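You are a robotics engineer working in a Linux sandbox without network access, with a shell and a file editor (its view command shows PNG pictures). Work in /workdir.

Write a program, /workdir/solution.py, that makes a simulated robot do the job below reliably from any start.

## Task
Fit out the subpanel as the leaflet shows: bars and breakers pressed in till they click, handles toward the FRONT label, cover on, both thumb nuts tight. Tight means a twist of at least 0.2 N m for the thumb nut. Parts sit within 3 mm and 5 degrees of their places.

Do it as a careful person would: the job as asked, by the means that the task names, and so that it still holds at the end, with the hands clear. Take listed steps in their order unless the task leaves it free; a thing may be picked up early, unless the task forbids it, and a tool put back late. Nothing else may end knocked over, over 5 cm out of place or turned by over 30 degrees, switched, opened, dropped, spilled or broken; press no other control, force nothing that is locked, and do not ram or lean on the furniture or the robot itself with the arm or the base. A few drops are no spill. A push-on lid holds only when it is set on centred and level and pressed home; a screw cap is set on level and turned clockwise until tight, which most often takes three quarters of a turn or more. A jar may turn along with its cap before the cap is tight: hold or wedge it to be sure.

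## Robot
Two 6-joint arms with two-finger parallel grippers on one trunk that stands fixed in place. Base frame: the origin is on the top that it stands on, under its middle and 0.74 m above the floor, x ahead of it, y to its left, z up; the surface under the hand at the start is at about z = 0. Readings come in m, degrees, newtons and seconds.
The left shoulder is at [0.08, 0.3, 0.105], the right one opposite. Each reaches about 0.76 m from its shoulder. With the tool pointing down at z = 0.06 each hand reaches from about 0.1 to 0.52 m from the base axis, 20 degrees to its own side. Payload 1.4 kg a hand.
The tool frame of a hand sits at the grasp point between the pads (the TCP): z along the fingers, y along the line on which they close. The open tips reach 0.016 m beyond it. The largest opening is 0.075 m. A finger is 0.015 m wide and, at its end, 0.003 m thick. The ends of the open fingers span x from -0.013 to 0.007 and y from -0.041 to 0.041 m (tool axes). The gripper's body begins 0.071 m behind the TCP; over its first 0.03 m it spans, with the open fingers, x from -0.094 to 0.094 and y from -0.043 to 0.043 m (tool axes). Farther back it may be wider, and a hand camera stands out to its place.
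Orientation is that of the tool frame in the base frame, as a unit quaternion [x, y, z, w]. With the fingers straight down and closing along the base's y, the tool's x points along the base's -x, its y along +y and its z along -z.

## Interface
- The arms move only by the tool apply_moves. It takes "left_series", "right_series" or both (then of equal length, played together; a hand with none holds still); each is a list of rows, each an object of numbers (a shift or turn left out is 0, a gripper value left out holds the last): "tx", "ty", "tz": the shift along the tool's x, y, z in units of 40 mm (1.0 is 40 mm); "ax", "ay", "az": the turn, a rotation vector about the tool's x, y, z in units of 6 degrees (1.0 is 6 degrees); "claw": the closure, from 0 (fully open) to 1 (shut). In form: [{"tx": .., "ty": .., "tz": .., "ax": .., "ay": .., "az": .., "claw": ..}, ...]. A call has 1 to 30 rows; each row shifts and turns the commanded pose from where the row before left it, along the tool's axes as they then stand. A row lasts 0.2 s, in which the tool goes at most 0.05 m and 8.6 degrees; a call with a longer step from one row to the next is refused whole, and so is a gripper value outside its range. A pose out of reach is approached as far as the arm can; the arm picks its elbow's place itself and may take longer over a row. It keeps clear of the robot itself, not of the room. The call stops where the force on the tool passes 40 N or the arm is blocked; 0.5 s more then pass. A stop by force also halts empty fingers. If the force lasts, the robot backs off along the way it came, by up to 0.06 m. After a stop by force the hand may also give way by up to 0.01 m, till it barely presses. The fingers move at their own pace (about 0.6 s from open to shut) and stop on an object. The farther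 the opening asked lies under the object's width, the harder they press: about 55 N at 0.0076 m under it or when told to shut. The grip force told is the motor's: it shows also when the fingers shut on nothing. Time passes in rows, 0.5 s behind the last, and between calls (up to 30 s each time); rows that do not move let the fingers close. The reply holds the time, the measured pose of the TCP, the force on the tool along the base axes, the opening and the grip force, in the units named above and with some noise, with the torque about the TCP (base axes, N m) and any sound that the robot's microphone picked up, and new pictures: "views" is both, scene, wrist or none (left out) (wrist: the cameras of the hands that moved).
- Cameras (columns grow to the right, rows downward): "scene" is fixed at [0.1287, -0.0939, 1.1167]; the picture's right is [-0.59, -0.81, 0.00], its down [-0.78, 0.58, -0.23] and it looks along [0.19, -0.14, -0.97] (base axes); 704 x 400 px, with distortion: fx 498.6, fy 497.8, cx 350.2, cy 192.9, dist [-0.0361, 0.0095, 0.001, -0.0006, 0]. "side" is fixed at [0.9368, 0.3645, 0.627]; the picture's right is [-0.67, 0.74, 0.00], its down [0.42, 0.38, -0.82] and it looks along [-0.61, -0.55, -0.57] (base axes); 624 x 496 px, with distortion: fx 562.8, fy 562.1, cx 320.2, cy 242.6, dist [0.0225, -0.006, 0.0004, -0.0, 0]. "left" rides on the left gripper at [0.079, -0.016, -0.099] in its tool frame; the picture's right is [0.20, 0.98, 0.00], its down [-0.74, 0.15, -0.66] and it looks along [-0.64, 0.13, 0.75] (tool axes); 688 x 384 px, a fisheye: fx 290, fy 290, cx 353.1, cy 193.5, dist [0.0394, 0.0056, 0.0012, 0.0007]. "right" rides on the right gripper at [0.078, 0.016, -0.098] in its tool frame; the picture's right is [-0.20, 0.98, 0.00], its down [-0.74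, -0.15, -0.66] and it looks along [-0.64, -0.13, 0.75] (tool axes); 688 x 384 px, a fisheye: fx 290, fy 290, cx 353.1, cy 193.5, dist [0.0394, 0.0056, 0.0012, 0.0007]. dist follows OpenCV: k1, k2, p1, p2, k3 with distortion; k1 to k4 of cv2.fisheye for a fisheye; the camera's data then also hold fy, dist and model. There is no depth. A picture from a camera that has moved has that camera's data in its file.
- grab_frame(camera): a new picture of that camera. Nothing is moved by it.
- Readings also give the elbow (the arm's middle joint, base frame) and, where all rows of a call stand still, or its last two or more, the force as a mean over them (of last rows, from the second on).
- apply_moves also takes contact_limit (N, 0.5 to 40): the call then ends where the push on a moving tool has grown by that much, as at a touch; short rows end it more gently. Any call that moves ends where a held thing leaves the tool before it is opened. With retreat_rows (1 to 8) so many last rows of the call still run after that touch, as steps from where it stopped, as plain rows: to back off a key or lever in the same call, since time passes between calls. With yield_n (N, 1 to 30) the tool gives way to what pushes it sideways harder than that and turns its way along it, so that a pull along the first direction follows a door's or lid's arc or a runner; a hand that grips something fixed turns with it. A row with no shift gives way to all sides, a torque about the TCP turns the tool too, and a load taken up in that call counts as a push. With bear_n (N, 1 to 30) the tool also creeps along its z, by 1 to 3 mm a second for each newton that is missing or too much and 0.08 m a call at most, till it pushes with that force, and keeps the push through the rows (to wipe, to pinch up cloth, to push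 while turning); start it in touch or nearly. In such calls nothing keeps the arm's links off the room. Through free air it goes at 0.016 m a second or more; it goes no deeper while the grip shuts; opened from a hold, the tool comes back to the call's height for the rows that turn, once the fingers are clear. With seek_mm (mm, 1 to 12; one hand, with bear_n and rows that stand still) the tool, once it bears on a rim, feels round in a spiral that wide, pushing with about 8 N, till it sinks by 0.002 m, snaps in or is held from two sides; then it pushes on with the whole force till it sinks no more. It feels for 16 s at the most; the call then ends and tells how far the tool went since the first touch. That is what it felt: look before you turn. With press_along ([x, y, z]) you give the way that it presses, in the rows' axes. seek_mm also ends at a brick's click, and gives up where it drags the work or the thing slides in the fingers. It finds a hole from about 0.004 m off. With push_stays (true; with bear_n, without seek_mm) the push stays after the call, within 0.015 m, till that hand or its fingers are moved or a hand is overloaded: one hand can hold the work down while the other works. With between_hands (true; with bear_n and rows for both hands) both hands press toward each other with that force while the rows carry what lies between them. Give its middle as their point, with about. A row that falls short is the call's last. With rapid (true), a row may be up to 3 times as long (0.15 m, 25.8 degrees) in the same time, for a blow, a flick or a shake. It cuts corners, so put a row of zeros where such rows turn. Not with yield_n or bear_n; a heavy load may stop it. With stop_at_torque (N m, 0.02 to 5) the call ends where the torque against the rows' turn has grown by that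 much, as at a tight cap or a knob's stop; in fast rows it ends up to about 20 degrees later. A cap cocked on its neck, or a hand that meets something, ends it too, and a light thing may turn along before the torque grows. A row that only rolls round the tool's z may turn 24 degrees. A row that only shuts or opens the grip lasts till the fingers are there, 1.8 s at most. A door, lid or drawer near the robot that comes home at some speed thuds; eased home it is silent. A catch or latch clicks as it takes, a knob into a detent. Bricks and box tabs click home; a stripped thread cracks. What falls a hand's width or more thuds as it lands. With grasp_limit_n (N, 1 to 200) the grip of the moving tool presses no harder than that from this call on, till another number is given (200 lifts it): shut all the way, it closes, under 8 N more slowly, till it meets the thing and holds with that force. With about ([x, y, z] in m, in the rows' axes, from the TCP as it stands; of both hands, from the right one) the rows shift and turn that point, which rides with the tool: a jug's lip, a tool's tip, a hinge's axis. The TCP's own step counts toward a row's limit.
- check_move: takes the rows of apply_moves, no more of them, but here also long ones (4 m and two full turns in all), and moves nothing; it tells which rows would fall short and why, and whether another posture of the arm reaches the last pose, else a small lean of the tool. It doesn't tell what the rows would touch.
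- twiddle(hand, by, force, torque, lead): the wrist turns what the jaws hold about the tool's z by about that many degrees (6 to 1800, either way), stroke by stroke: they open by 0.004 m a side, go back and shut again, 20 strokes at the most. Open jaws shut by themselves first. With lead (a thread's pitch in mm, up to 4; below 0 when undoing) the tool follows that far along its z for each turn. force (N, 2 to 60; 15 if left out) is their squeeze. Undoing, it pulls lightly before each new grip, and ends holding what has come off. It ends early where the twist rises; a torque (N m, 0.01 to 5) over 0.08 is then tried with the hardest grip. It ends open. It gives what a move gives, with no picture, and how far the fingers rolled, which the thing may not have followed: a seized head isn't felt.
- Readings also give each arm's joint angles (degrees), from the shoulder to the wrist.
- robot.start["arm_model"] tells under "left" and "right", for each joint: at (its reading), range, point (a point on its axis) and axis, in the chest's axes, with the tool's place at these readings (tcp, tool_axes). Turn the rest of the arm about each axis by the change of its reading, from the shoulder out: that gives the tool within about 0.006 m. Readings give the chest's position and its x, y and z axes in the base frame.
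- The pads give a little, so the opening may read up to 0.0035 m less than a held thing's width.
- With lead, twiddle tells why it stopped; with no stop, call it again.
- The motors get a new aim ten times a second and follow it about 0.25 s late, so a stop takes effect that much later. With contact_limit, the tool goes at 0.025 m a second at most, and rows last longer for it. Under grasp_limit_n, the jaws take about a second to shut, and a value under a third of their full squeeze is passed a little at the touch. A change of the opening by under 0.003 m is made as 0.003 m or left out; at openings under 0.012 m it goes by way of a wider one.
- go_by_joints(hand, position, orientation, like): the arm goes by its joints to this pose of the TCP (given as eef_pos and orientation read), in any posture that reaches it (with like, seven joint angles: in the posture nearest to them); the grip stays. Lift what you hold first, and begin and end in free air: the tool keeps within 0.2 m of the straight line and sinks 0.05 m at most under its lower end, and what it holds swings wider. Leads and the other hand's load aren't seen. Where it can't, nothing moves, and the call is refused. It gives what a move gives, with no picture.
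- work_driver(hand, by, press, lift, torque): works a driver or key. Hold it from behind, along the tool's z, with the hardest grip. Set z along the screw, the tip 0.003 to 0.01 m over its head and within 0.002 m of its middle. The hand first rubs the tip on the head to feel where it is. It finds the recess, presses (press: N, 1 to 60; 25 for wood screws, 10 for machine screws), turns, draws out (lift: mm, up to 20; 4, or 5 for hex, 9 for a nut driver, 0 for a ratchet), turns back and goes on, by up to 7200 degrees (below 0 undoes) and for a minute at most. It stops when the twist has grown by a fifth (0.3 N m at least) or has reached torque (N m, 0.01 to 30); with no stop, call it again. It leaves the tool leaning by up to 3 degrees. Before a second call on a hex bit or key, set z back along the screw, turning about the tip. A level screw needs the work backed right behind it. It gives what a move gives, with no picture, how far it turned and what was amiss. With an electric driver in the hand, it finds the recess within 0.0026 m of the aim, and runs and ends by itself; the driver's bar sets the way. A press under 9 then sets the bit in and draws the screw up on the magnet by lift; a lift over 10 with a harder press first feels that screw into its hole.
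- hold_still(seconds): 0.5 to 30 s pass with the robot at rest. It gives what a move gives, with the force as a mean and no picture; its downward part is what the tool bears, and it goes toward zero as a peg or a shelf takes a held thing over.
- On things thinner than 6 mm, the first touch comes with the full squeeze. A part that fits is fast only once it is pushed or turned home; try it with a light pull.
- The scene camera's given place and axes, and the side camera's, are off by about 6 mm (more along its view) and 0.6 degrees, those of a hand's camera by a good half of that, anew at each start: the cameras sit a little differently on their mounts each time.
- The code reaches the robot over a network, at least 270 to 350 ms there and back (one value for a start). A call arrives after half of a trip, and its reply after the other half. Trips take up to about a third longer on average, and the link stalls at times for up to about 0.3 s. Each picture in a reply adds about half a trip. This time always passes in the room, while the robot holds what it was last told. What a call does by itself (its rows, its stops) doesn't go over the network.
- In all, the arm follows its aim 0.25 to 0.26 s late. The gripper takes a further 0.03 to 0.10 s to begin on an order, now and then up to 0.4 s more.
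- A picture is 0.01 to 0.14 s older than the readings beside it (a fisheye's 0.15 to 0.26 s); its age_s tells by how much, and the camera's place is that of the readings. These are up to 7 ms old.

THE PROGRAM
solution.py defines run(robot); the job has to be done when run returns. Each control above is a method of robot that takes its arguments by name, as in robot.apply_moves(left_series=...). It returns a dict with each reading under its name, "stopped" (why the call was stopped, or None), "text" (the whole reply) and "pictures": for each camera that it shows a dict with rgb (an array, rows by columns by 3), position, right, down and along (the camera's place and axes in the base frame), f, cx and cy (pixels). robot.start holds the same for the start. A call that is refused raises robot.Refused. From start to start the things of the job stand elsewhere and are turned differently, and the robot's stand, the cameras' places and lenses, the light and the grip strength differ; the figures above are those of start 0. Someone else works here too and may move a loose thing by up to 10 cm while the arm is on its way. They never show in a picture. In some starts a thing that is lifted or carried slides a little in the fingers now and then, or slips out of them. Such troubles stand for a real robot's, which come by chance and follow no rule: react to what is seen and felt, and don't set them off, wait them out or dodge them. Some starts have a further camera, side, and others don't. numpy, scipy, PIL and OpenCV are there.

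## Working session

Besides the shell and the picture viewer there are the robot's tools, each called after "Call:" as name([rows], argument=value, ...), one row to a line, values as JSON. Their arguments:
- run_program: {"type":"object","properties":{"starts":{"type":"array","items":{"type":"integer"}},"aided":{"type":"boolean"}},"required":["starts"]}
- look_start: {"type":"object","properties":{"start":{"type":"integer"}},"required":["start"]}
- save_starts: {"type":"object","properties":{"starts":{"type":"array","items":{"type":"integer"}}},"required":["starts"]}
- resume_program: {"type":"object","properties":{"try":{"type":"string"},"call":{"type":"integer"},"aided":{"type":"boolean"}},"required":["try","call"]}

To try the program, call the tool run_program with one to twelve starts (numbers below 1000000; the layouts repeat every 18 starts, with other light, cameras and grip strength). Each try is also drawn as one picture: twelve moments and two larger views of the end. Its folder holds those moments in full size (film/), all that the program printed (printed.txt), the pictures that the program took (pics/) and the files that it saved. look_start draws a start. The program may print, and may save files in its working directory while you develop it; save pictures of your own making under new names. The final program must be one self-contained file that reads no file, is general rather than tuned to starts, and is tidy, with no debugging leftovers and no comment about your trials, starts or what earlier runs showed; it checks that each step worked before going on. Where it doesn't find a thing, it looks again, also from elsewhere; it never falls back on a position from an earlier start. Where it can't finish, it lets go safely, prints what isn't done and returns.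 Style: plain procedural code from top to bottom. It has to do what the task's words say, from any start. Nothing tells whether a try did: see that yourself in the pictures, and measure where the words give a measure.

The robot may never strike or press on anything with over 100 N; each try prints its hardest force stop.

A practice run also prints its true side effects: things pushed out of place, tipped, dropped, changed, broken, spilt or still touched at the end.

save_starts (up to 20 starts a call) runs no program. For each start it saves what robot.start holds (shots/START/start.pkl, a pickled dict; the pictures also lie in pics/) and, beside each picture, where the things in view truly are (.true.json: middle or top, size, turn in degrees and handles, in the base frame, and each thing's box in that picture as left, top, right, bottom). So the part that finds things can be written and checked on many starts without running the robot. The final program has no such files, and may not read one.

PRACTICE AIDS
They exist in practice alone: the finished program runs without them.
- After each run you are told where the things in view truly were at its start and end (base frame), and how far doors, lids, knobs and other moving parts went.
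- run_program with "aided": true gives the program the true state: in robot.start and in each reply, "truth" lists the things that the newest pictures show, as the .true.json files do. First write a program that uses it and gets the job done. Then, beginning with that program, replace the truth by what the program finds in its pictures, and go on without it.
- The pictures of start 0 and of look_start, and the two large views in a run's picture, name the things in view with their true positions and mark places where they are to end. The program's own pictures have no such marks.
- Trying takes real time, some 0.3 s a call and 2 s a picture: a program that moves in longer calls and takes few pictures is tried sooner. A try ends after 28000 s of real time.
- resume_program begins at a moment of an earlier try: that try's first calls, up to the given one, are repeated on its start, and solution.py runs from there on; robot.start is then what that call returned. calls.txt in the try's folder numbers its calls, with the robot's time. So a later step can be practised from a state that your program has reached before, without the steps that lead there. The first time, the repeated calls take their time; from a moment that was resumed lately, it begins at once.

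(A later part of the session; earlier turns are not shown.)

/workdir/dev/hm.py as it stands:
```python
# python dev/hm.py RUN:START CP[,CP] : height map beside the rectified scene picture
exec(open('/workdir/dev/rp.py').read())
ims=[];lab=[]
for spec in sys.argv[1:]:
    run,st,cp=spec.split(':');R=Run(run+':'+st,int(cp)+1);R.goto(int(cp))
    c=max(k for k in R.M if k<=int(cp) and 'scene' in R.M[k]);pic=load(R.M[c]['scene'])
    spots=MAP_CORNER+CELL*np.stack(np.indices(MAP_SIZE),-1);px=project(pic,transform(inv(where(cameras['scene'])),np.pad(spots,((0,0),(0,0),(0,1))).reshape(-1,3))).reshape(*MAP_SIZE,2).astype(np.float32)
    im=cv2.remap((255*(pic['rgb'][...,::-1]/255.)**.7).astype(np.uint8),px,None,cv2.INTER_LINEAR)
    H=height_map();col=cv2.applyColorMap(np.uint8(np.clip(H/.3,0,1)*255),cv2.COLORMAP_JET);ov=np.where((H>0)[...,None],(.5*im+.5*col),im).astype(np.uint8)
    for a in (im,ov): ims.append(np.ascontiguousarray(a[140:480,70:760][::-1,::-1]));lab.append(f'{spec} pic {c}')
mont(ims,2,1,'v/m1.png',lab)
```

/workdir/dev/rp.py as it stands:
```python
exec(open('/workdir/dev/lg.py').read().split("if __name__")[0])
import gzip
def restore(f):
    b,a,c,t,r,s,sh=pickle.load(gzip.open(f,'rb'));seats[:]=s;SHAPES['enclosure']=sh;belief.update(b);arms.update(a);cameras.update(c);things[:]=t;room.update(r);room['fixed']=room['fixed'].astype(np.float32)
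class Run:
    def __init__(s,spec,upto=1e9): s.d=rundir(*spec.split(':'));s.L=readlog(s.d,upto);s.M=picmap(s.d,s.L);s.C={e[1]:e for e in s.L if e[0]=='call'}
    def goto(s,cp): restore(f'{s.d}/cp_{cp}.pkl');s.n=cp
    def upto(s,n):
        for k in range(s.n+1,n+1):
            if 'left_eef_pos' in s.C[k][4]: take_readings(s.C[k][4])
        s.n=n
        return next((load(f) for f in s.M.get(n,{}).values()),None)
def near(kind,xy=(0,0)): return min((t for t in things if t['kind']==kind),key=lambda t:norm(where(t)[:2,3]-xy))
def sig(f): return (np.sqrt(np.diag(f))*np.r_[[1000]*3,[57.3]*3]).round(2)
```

View /workdir/v/m2.png

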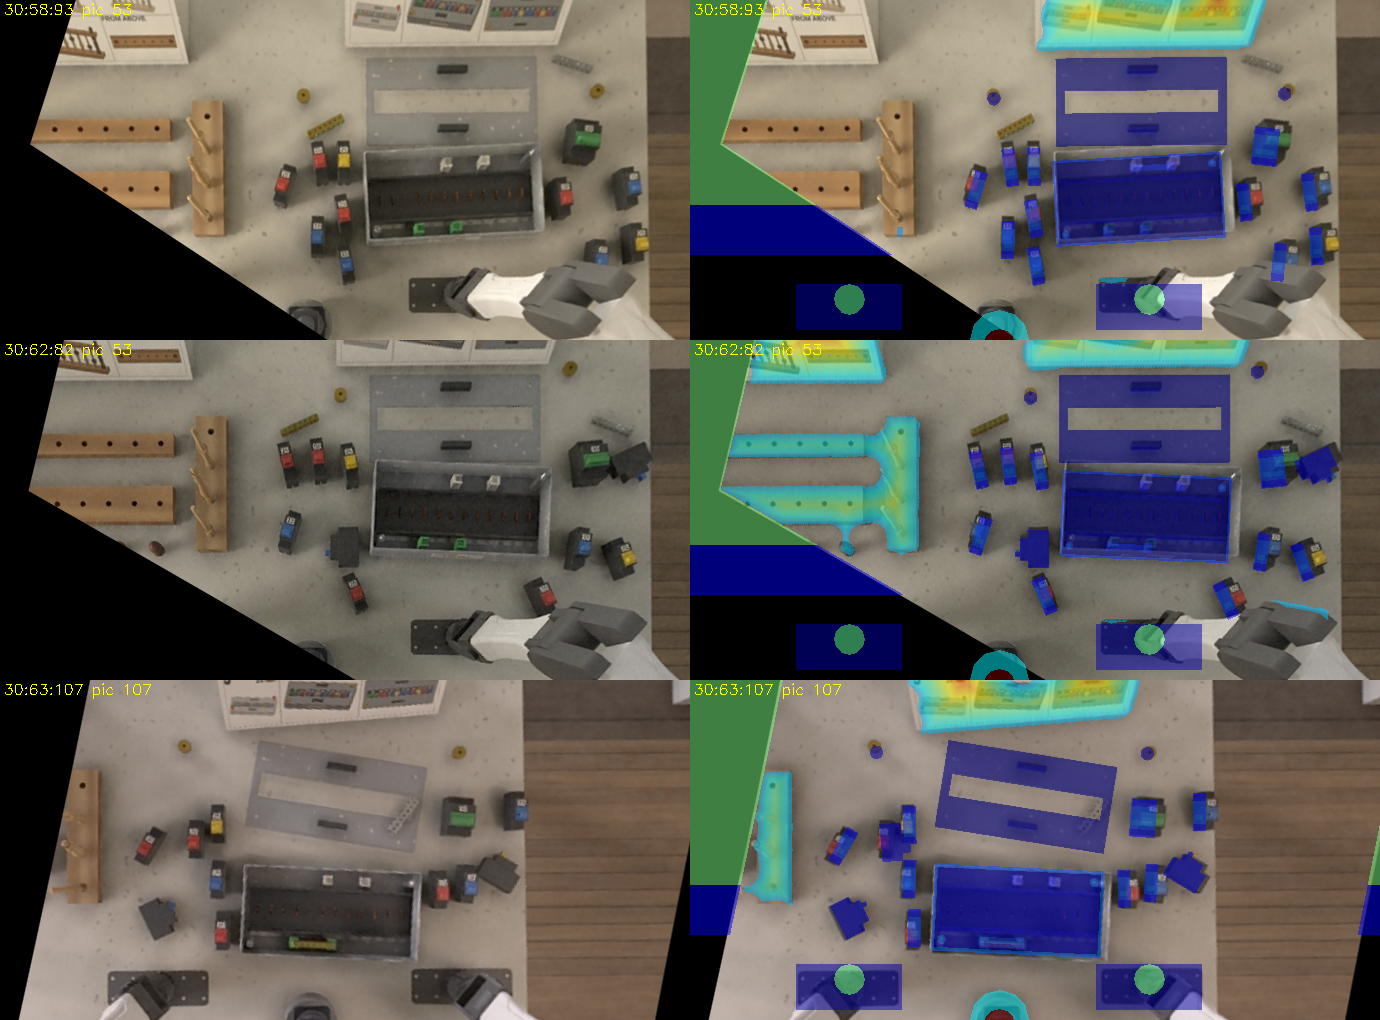

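View /workdir/v/m1.png

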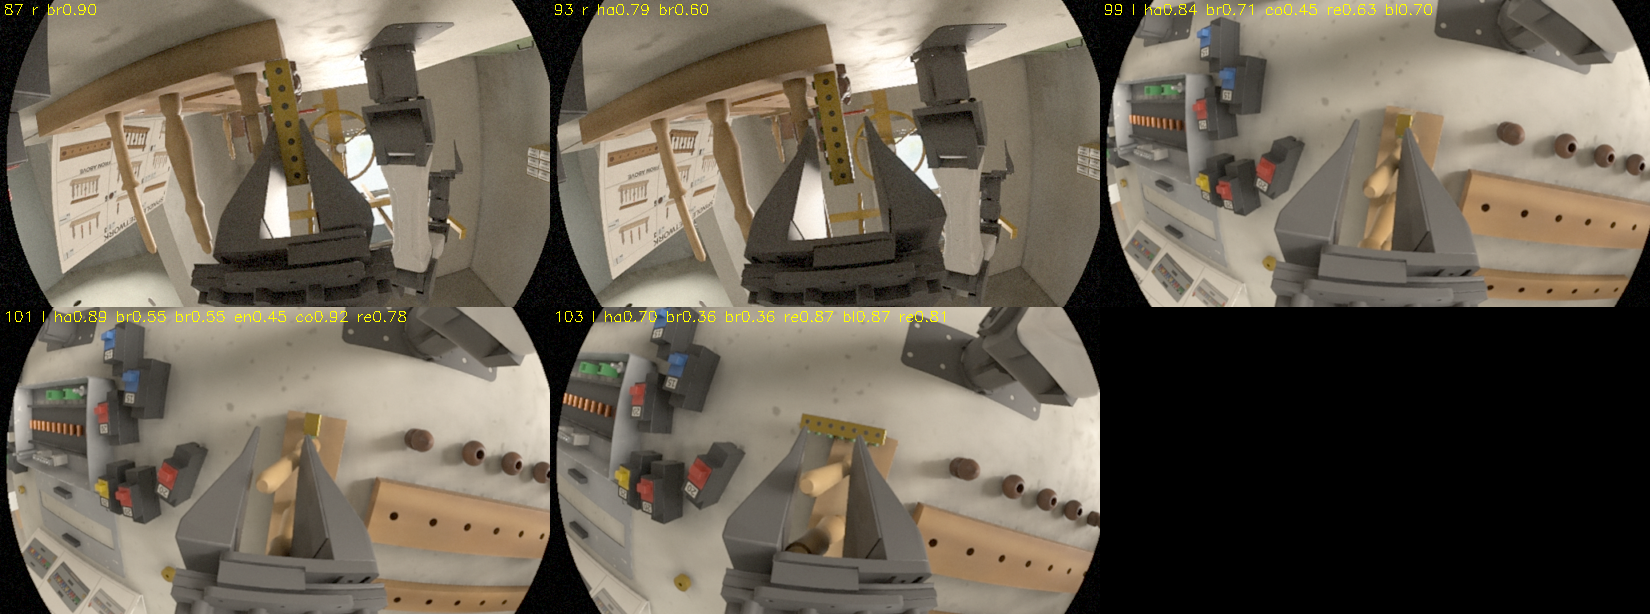

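```bash
cd /workdir; grep -h "found silver" runs/030_start62/trace.txt runs/030_start63/trace.txt | cut -c1-90; grep -h "found brass" runs/030_start56/trace.txt; cat dev/lg.py | head -50
```

```text
[37] found silver silver 1 1 [ 688 -226] su 0.51 sc 0.49
[93] found silver silver 2 2 [ 698 -356] su 0.67 sc 0.63
[100] found silver silver 0 0 [ 717 -379] su 0.46 sc 0.76
[107] found silver silver 0 0 [ 716 -366] su 0.49 sc 0.89
[114] found silver silver 2 2 [ 702 -330] su 0.66 sc 0.76
[121] found silver silver 0 0 [ 724 -380] su 0.53 sc 1.04
[128] found silver silver 1 1 [ 750 -389] su 0.52 sc 0.80
[136] found silver silver 0 0 [ 486 -601] su 0.72 sc 0.86
[31] found silver silver 0 0 [ 452 -304] su 0.60 sc 0.86
[104] found silver silver 0 0 [662 -45] su 0.46 sc 0.85
[116] found silver silver 1 1 [683   8] su 0.48 sc 0.83
[133] found silver silver 2 2 [703  19] su 0.60 sc 0.71
[140] found silver silver 1 1 [697 -93] su 0.48 sc 0.65
[147] found silver silver 0 0 [ 709 -235] su 0.46 sc 0.89
[160] found silver silver 0 0 [660 -54] su 0.45 sc 0.78
[168] found silver silver 1 1 [633   0] su 0.46 sc 0.63
[184] found silver silver 0 0 [ 708 -234] su 0.47 sc 0.89
[197] found silver silver 0 0 [656 -52] su 0.45 sc 0.82
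[204] found silver silver 0 0 [ 678 -118] su 0.45 sc 0.88
[221] found silver silver 1 1 [633   3] su 0.47 sc 0.70
[228] found silver silver 0 0 [687 -99] su 0.48 sc 0.72
[243] found silver silver 1 1 [634 -12] su 0.47 sc 0.70
[44] found brass brass 0 0 [483 203] su 0.89 sc 0.86
[184] found brass brass 2 2 [598 706] su 0.78 sc 0.87
[220] found brass brass 2 2 [608 747] su 0.80 sc 0.80
exec(open('/workdir/dev/lib.py').read())
def rundir(n,s=None): return sorted(glob.glob(f'/workdir/runs/{int(n):03d}_start{"*" if s is None else s}'))[0]
def readlog(d,upto=1e9):
    L=[]
    with open(d+'/log.pkl','rb') as f:
        while True:
            try: L.append(pickle.load(f))
            except Exception: return L
            if L[-1][0]=='call' and L[-1][1]>upto: return L
def picmap(d,L):
    F=sorted(glob.glob(d+'/pics/*.png'),key=lambda f:int(os.path.basename(f).split('_')[0]));M={0:{}};Q={}
    for f in F:
        n,cam=os.path.basename(f)[:-4].split('_')[:2]
        if int(n)==0: M[0][cam]=f
        else: Q.setdefault(cam,[]).append(f)
    for e in L:
        if e[0]=='call':
            for cam in e[4].get('cams',[]):
                if Q.get(cam): M.setdefault(e[1],{})[cam]=Q[cam].pop(0)
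    return M
def view(specs,cols=2,z=1.1,box=None,out='v/m1.png',plain=False,on=None,r=70):
    """specs: list of (dir, calls); on='bra' crops round that kind's fit."""
    ims=[];lab=[]
    for d,calls in specs:
        L=readlog(d,max(calls));M=picmap(d,L)
        for c in calls:
            for cam,f in M.get(c,{}).items():
                E=[e for e in L if e[0]=='fit' and e[1]==c and e[2]==cam];p=load(f);b=box
                if on:
                    e=[e for e in E if e[3].startswith(on)];e=min(e,key=lambda e:norm(e[4]['pose'][:3,3])) if e else None
                    m=project(p,transform(e[4]['pose'],e[4]['edges']['points'].mean(0))) if e else np.array([344,200]);m=np.clip(m,(r*1.3,r),(688-r*1.3,384-r));b=(m[0]-r*1.3,m[1]-r,m[0]+r*1.3,m[1]+r)
                for pl in ((True,False) if plain=='both' else (plain,)):
                    ims.append(draw(p,[] if pl else [e[4] for e in E],z,b));lab.append(f'{c} {cam[0]} '+' '.join(f"{e[3][:2]}{e[4]['support']:.2f}" for e in E))
    mont(ims,cols,1,out,lab)
if __name__=='__main__' and sys.argv[0].endswith('lg.py'):
    A=sys.argv[1:];specs=[]
    while A and '=' not in A[0]: specs.append((rundir(*A[0].split(':')),[int(x) for x in A[1].split(',')]));A=A[2:]
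    view(specs,**eval('dict('+' '.join(A)+')'))
```

```bash
cd /workdir; python dev/tv.py 30:59 663-1000 'twist|look nut [0-9./]*$|==|goal|down|width' | awk '/off \[/&&!/bear/{o=$0;n++;next} /look/{l=$0;next} {if(n){print l; print o; n=0}; print}' | cut -c1-130 | head -120
```

```text
[684] look nut 0.91/0.6/124 enc 0.83/1.1/2309
[684] off [0.7 -0.2 -0.2 0.1 0.2 0]
[686] bear [0 0 -4] F [-0.3 -0.6 7.5] off [-0.7 0.9 3.2 0 -0.1 0.1]
[687] bear [0 0 -5] F [0.2 1 6.6] off [1.1 1 2.9 0.7 -0.6 0.3]
[688] bear [0 0 3] F [-1.3 0.5 -0.3] off [-0.6 1.1 3.8 0.5 0.4 0.0]
[684] look nut 0.91/0.6/124 enc 0.83/1.1/2309
[688] off [-1.2 0 14.3 -0.7 0.3 -120.0]
[688] PRINT Setback: the nut did not take on its stud
[697] look nut 0.82/0.6/123 enc 0.90/0.7/3046
[697] off [-0.1 0.4 0.5 -0.4 0.1 0.1]
[699] bear [0 0 -4] F [0.6 -0.4 7.7] off [0 -0.5 1.6 -0.1 -0.5 0.0]
[700] bear [0 0 -5] F [0.5 0.4 6.7] off [1.4 0.4 1.5 0.5 -0.2 0.4]
[701] bear [0 0 3] F [-2.3 1 -0.7] off [0.1 2.5 4.2 0.7 0.3 0.1]
[697] look nut 0.82/0.6/123 enc 0.90/0.7/3046
[701] off [1.4 2.1 14.7 0.6 0.8 -119.9]
[701] PRINT Setback: the nut did not take on its stud
[717] look nut 0.74/0.2/124 enc 0.89/0.5/1160
[717] off [0.3 0.1 -0.8 0 0.2 0]
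[719] bear [0 0 -4] F [-0.1 -1.9 7.4] off [0 1 2.9 -0.1 0.2 0.1]
[720] bear [0 0 -5] F [0.7 0.5 6.4] off [0.6 1.7 2.6 0.5 -0.2 0.6]
[721] bear [0 0 3] F [-0.2 -1 -1.1] off [-0.4 1.4 3.1 0.4 0.2 0.0]
[717] look nut 0.74/0.2/124 enc 0.89/0.5/1160
[721] off [-1 -1.1 13.6 -0.5 -0.2 -120.0]
[721] PRINT Setback: the nut did not take on its stud
[739] look nut 0.84/0.3/121 enc 0.90/0.7/3188
[739] off [0.3 -0.5 0.6 0.2 -0.2 0]
[741] bear [0 0 -4] F [-2 1.6 1.8] off [-0.1 -0.3 1.6 -0.1 0 0.1]
[742] bear [0 0 -5] F [1.9 0.2 4.7] off [1 0.9 1.4 0.4 -0.6 0.3]
[743] bear [0 0 3] F [-0.3 0.8 -1.3] off [-0.6 2.2 2.8 0.6 0.2 -0.2]
[739] look nut 0.84/0.3/121 enc 0.90/0.7/3188
[743] off [0.6 2.2 13.3 0.5 0.5 -120.1]
[743] PRINT Setback: the nut did not take on its stud
[759] look nut 0.59/0.8/123 enc 0.91/0.8/1427
[759] off [0.7 0 0.8 0.1 -0.1 -0.4]
[761] bear [0 0 -4] F [-0.7 -0.7 7.5] off [0.4 0.7 2.3 -0.1 -0.1 0.1]
[762] bear [0 0 -5] F [0.4 1.1 7.4] off [1.6 2.8 2.3 1.1 -0.3 0.5]
[763] bear [0 0 3] F [-0.2 -1.3 -0.8] off [0.8 2.4 2.1 0.6 0.2 0.2]
[759] look nut 0.59/0.8/123 enc 0.91/0.8/1427
[763] off [-1.8 0 12.6 -0.8 0.2 -119.8]
[763] PRINT Setback: the nut did not take on its stud
[772] look nut 0.85/0.9/126 enc 0.73/1.6/3561
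[772] off [0.6 -0.3 1.2 -0.2 0.1 -0.1]
[774] bear [0 0 -4] F [-1.3 1.1 3.3] off [-0.5 0.1 1.5 -0.2 0.1 -0.1]
[775] bear [0 0 -5] F [2 -0.3 6.0] off [0.8 2.7 1.8 0.5 -0.7 0.7]
[776] bear [0 0 3] F [-1.5 0.8 -1.5] off [-0.3 2.3 2.4 0.3 -0.4 0.3]
[772] look nut 0.85/0.9/126 enc 0.73/1.6/3561
[776] off [-0.8 1 12.9 0.4 0.4 -119.7]
[776] PRINT Setback: the nut did not take on its stud
[811] look nut 0.95/0.2/120 enc 0.84/1.2/2349
[811] off [-0.2 -0.8 0.2 0.1 -0.1 0.0]
[813] bear [0 0 -4] F [-1.8 -0.7 -0.1] off [-1 -1.1 -1.1 -0.3 0.3 0.0]
[814] bear [0 0 -5] F [0.4 2.8 3.7] off [-0.9 1 -2.4 0.1 0 0.6]
[815] bear [0 0 3] F [-1.9 -0.1 -10.1] off [0 1.2 -5.3 0.3 -0.3 0]
[811] look nut 0.95/0.2/120 enc 0.84/1.2/2349
[815] off [0.8 0.3 5.2 -0.1 -0.4 -120.0]
[869] >> stopped in row 25 (right hand): the torque grew by the amount asked; the commanded pose is now the measured one
[926] look nut 0.80/0.2/125 enc 0.91/0.5/3187
[926] off [-0.1 0.1 0 -0.2 0 0.1]
[928] bear [0 0 -4] F [2 -0.5 7.5] off [0.2 -0.4 0.8 0 0.2 0.0]
[929] bear [0 0 -5] F [0.3 0 6.7] off [-1.6 0.4 1.2 -1.1 0.7 0.4]
[930] bear [0 0 3] F [-0.4 0.6 -1.1] off [1.4 -2.5 3.8 -1 -0.2 0.1]
[926] look nut 0.80/0.2/125 enc 0.91/0.5/3187
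[930] off [-0.1 3.9 14.3 0.9 0.8 -119.9]
[930] PRINT Setback: the nut did not take on its stud
[942] look nut 0.77/0.4/126 enc 0.89/0.6/3509
[942] off [-0.7 -1.1 -2.6 -0.2 0 -0.1]
[944] bear [0 0 -4] F [0.4 0.1 3.7] off [-1.2 0.7 1.4 0.1 0.2 -0.2]
[945] bear [0 0 -5] F [1.2 -0.7 4.0] off [0 -2 1.5 -0.2 0.7 0.2]
[946] bear [0 0 3] F [-0.7 0.1 -0.8] off [1.8 -2.8 8.5 -1 -0.3 0.0]
[942] look nut 0.77/0.4/126 enc 0.89/0.6/3509
[946] off [-0.3 2.4 19 0.9 1 -120.0]
[946] PRINT Setback: the nut did not take on its stud
[958] look nut 0.80/0.3/124 enc 0.90/0.4/3122
[958] off [0.1 0.1 1 -0.1 0 0.1]
[960] bear [0 0 -4] F [1.1 -0.9 6.9] off [0 0.1 1 0.1 0 -0.1]
[961] bear [0 0 -5] F [0.8 -0.1 6.3] off [0.1 -0.2 1.2 -0.2 0.8 0.3]
[962] bear [0 0 3] F [0.5 0.8 -0.6] off [2.3 -2.5 4.4 -0.7 -0.7 -0.1]
[958] look nut 0.80/0.3/124 enc 0.90/0.4/3122
[962] off [-0.1 4.1 14.9 0.3 1.1 -120.1]
[962] PRINT Setback: the nut did not take on its stud
[971] look nut 0.79/0.4/124 enc 0.91/0.3/3297
[971] off [0.5 -0.3 0.8 0 -0.3 0.1]
[973] bear [0 0 -4] F [-0.3 -0.2 6.3] off [0 0.6 1 0.2 0.2 0]
[974] bear [0 0 -5] F [0.2 -0.8 6.5] off [-0.1 -1.9 1.1 -0.5 0.8 0.5]
[975] bear [0 0 3] F [0 0 -1.5] off [2.2 -2.6 5.4 -0.7 -0.4 0.2]
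[971] look nut 0.79/0.4/124 enc 0.91/0.3/3297
[975] off [-1.5 2.9 15.9 0.5 0.9 -119.8]
[975] PRINT Setback: the nut did not take on its stud
[987] look nut 0.75/0.2/124 enc 0.91/0.4/3269
[987] off [-0.2 -0.9 1.1 0 0 0.1]
[989] bear [0 0 -4] F [-0.2 0.4 4.8] off [-0.4 1 1 0.1 0.2 -0.2]
[990] bear [0 0 -5] F [1.7 -1.1 4.1] off [-1.2 1.2 -3.5 0.6 0.7 0.4]
[991] bear [0 0 3] F [0.6 1.5 -11.2] off [-0.9 1 -6.3 0.6 0.5 0.1]
```

```bash
cd /workdir; OMP_NUM_THREADS=1 python dev/hm.py 30:60:765 30:60:1015 30:60:1324 2>&1 | tail -3
```

```text
(no output)
```

View /workdir/v/m1.png

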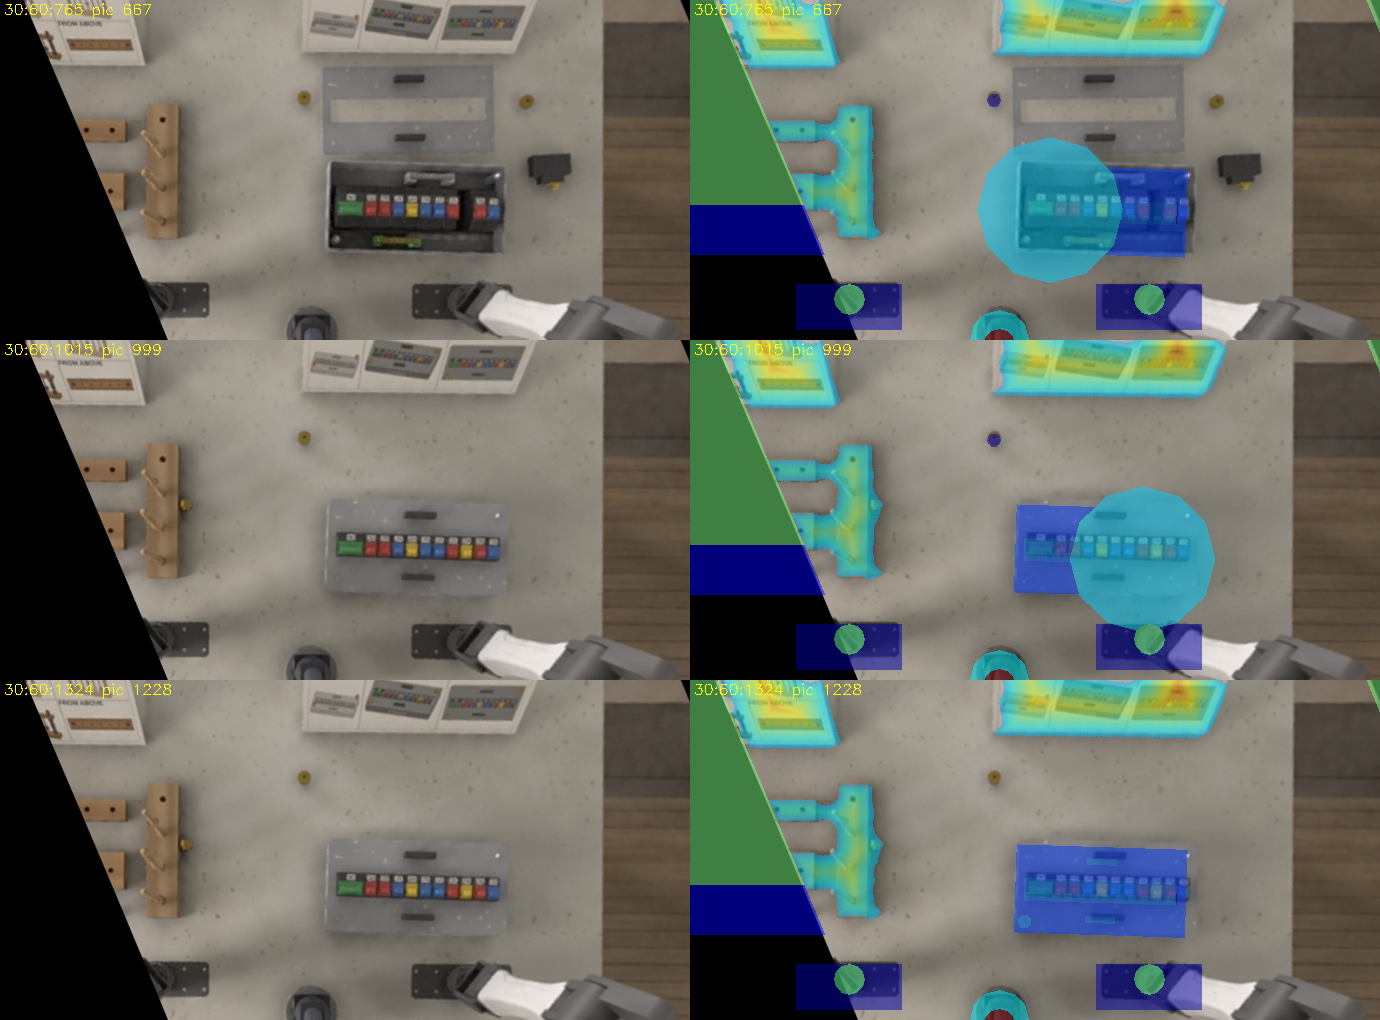

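```bash
cd /workdir; ls; wc -l src/*.py; cat build.py
```

```text
build.py
crop.py
dev
exp
mont.py
pics
runs
shots
solution.py
src
start0
tr.py
v
   153 src/10_geometry.py
   125 src/20_shapes.py
   191 src/30_belief.py
   271 src/40_vision.py
   192 src/50_room.py
   171 src/55_motion.py
    68 src/60_grasps.py
   326 src/65_finding.py
   121 src/67_fallen.py
   191 src/70_survey.py
   234 src/75_planning.py
   358 src/80_handling.py
    95 src/90_main.py
  2496 total
import sys,glob
parts=[open(f).read() for f in sorted(glob.glob('/workdir/src/*.py'))]
text=''.join(parts).rstrip()+'\n'
for f in sys.argv[1:]: text+='\n\n'+open('/workdir/dev/'+f+'.py').read()
open('/workdir/solution.py','w').write(text);compile(text,'solution.py','exec');print(len(text.splitlines()),'lines')
```

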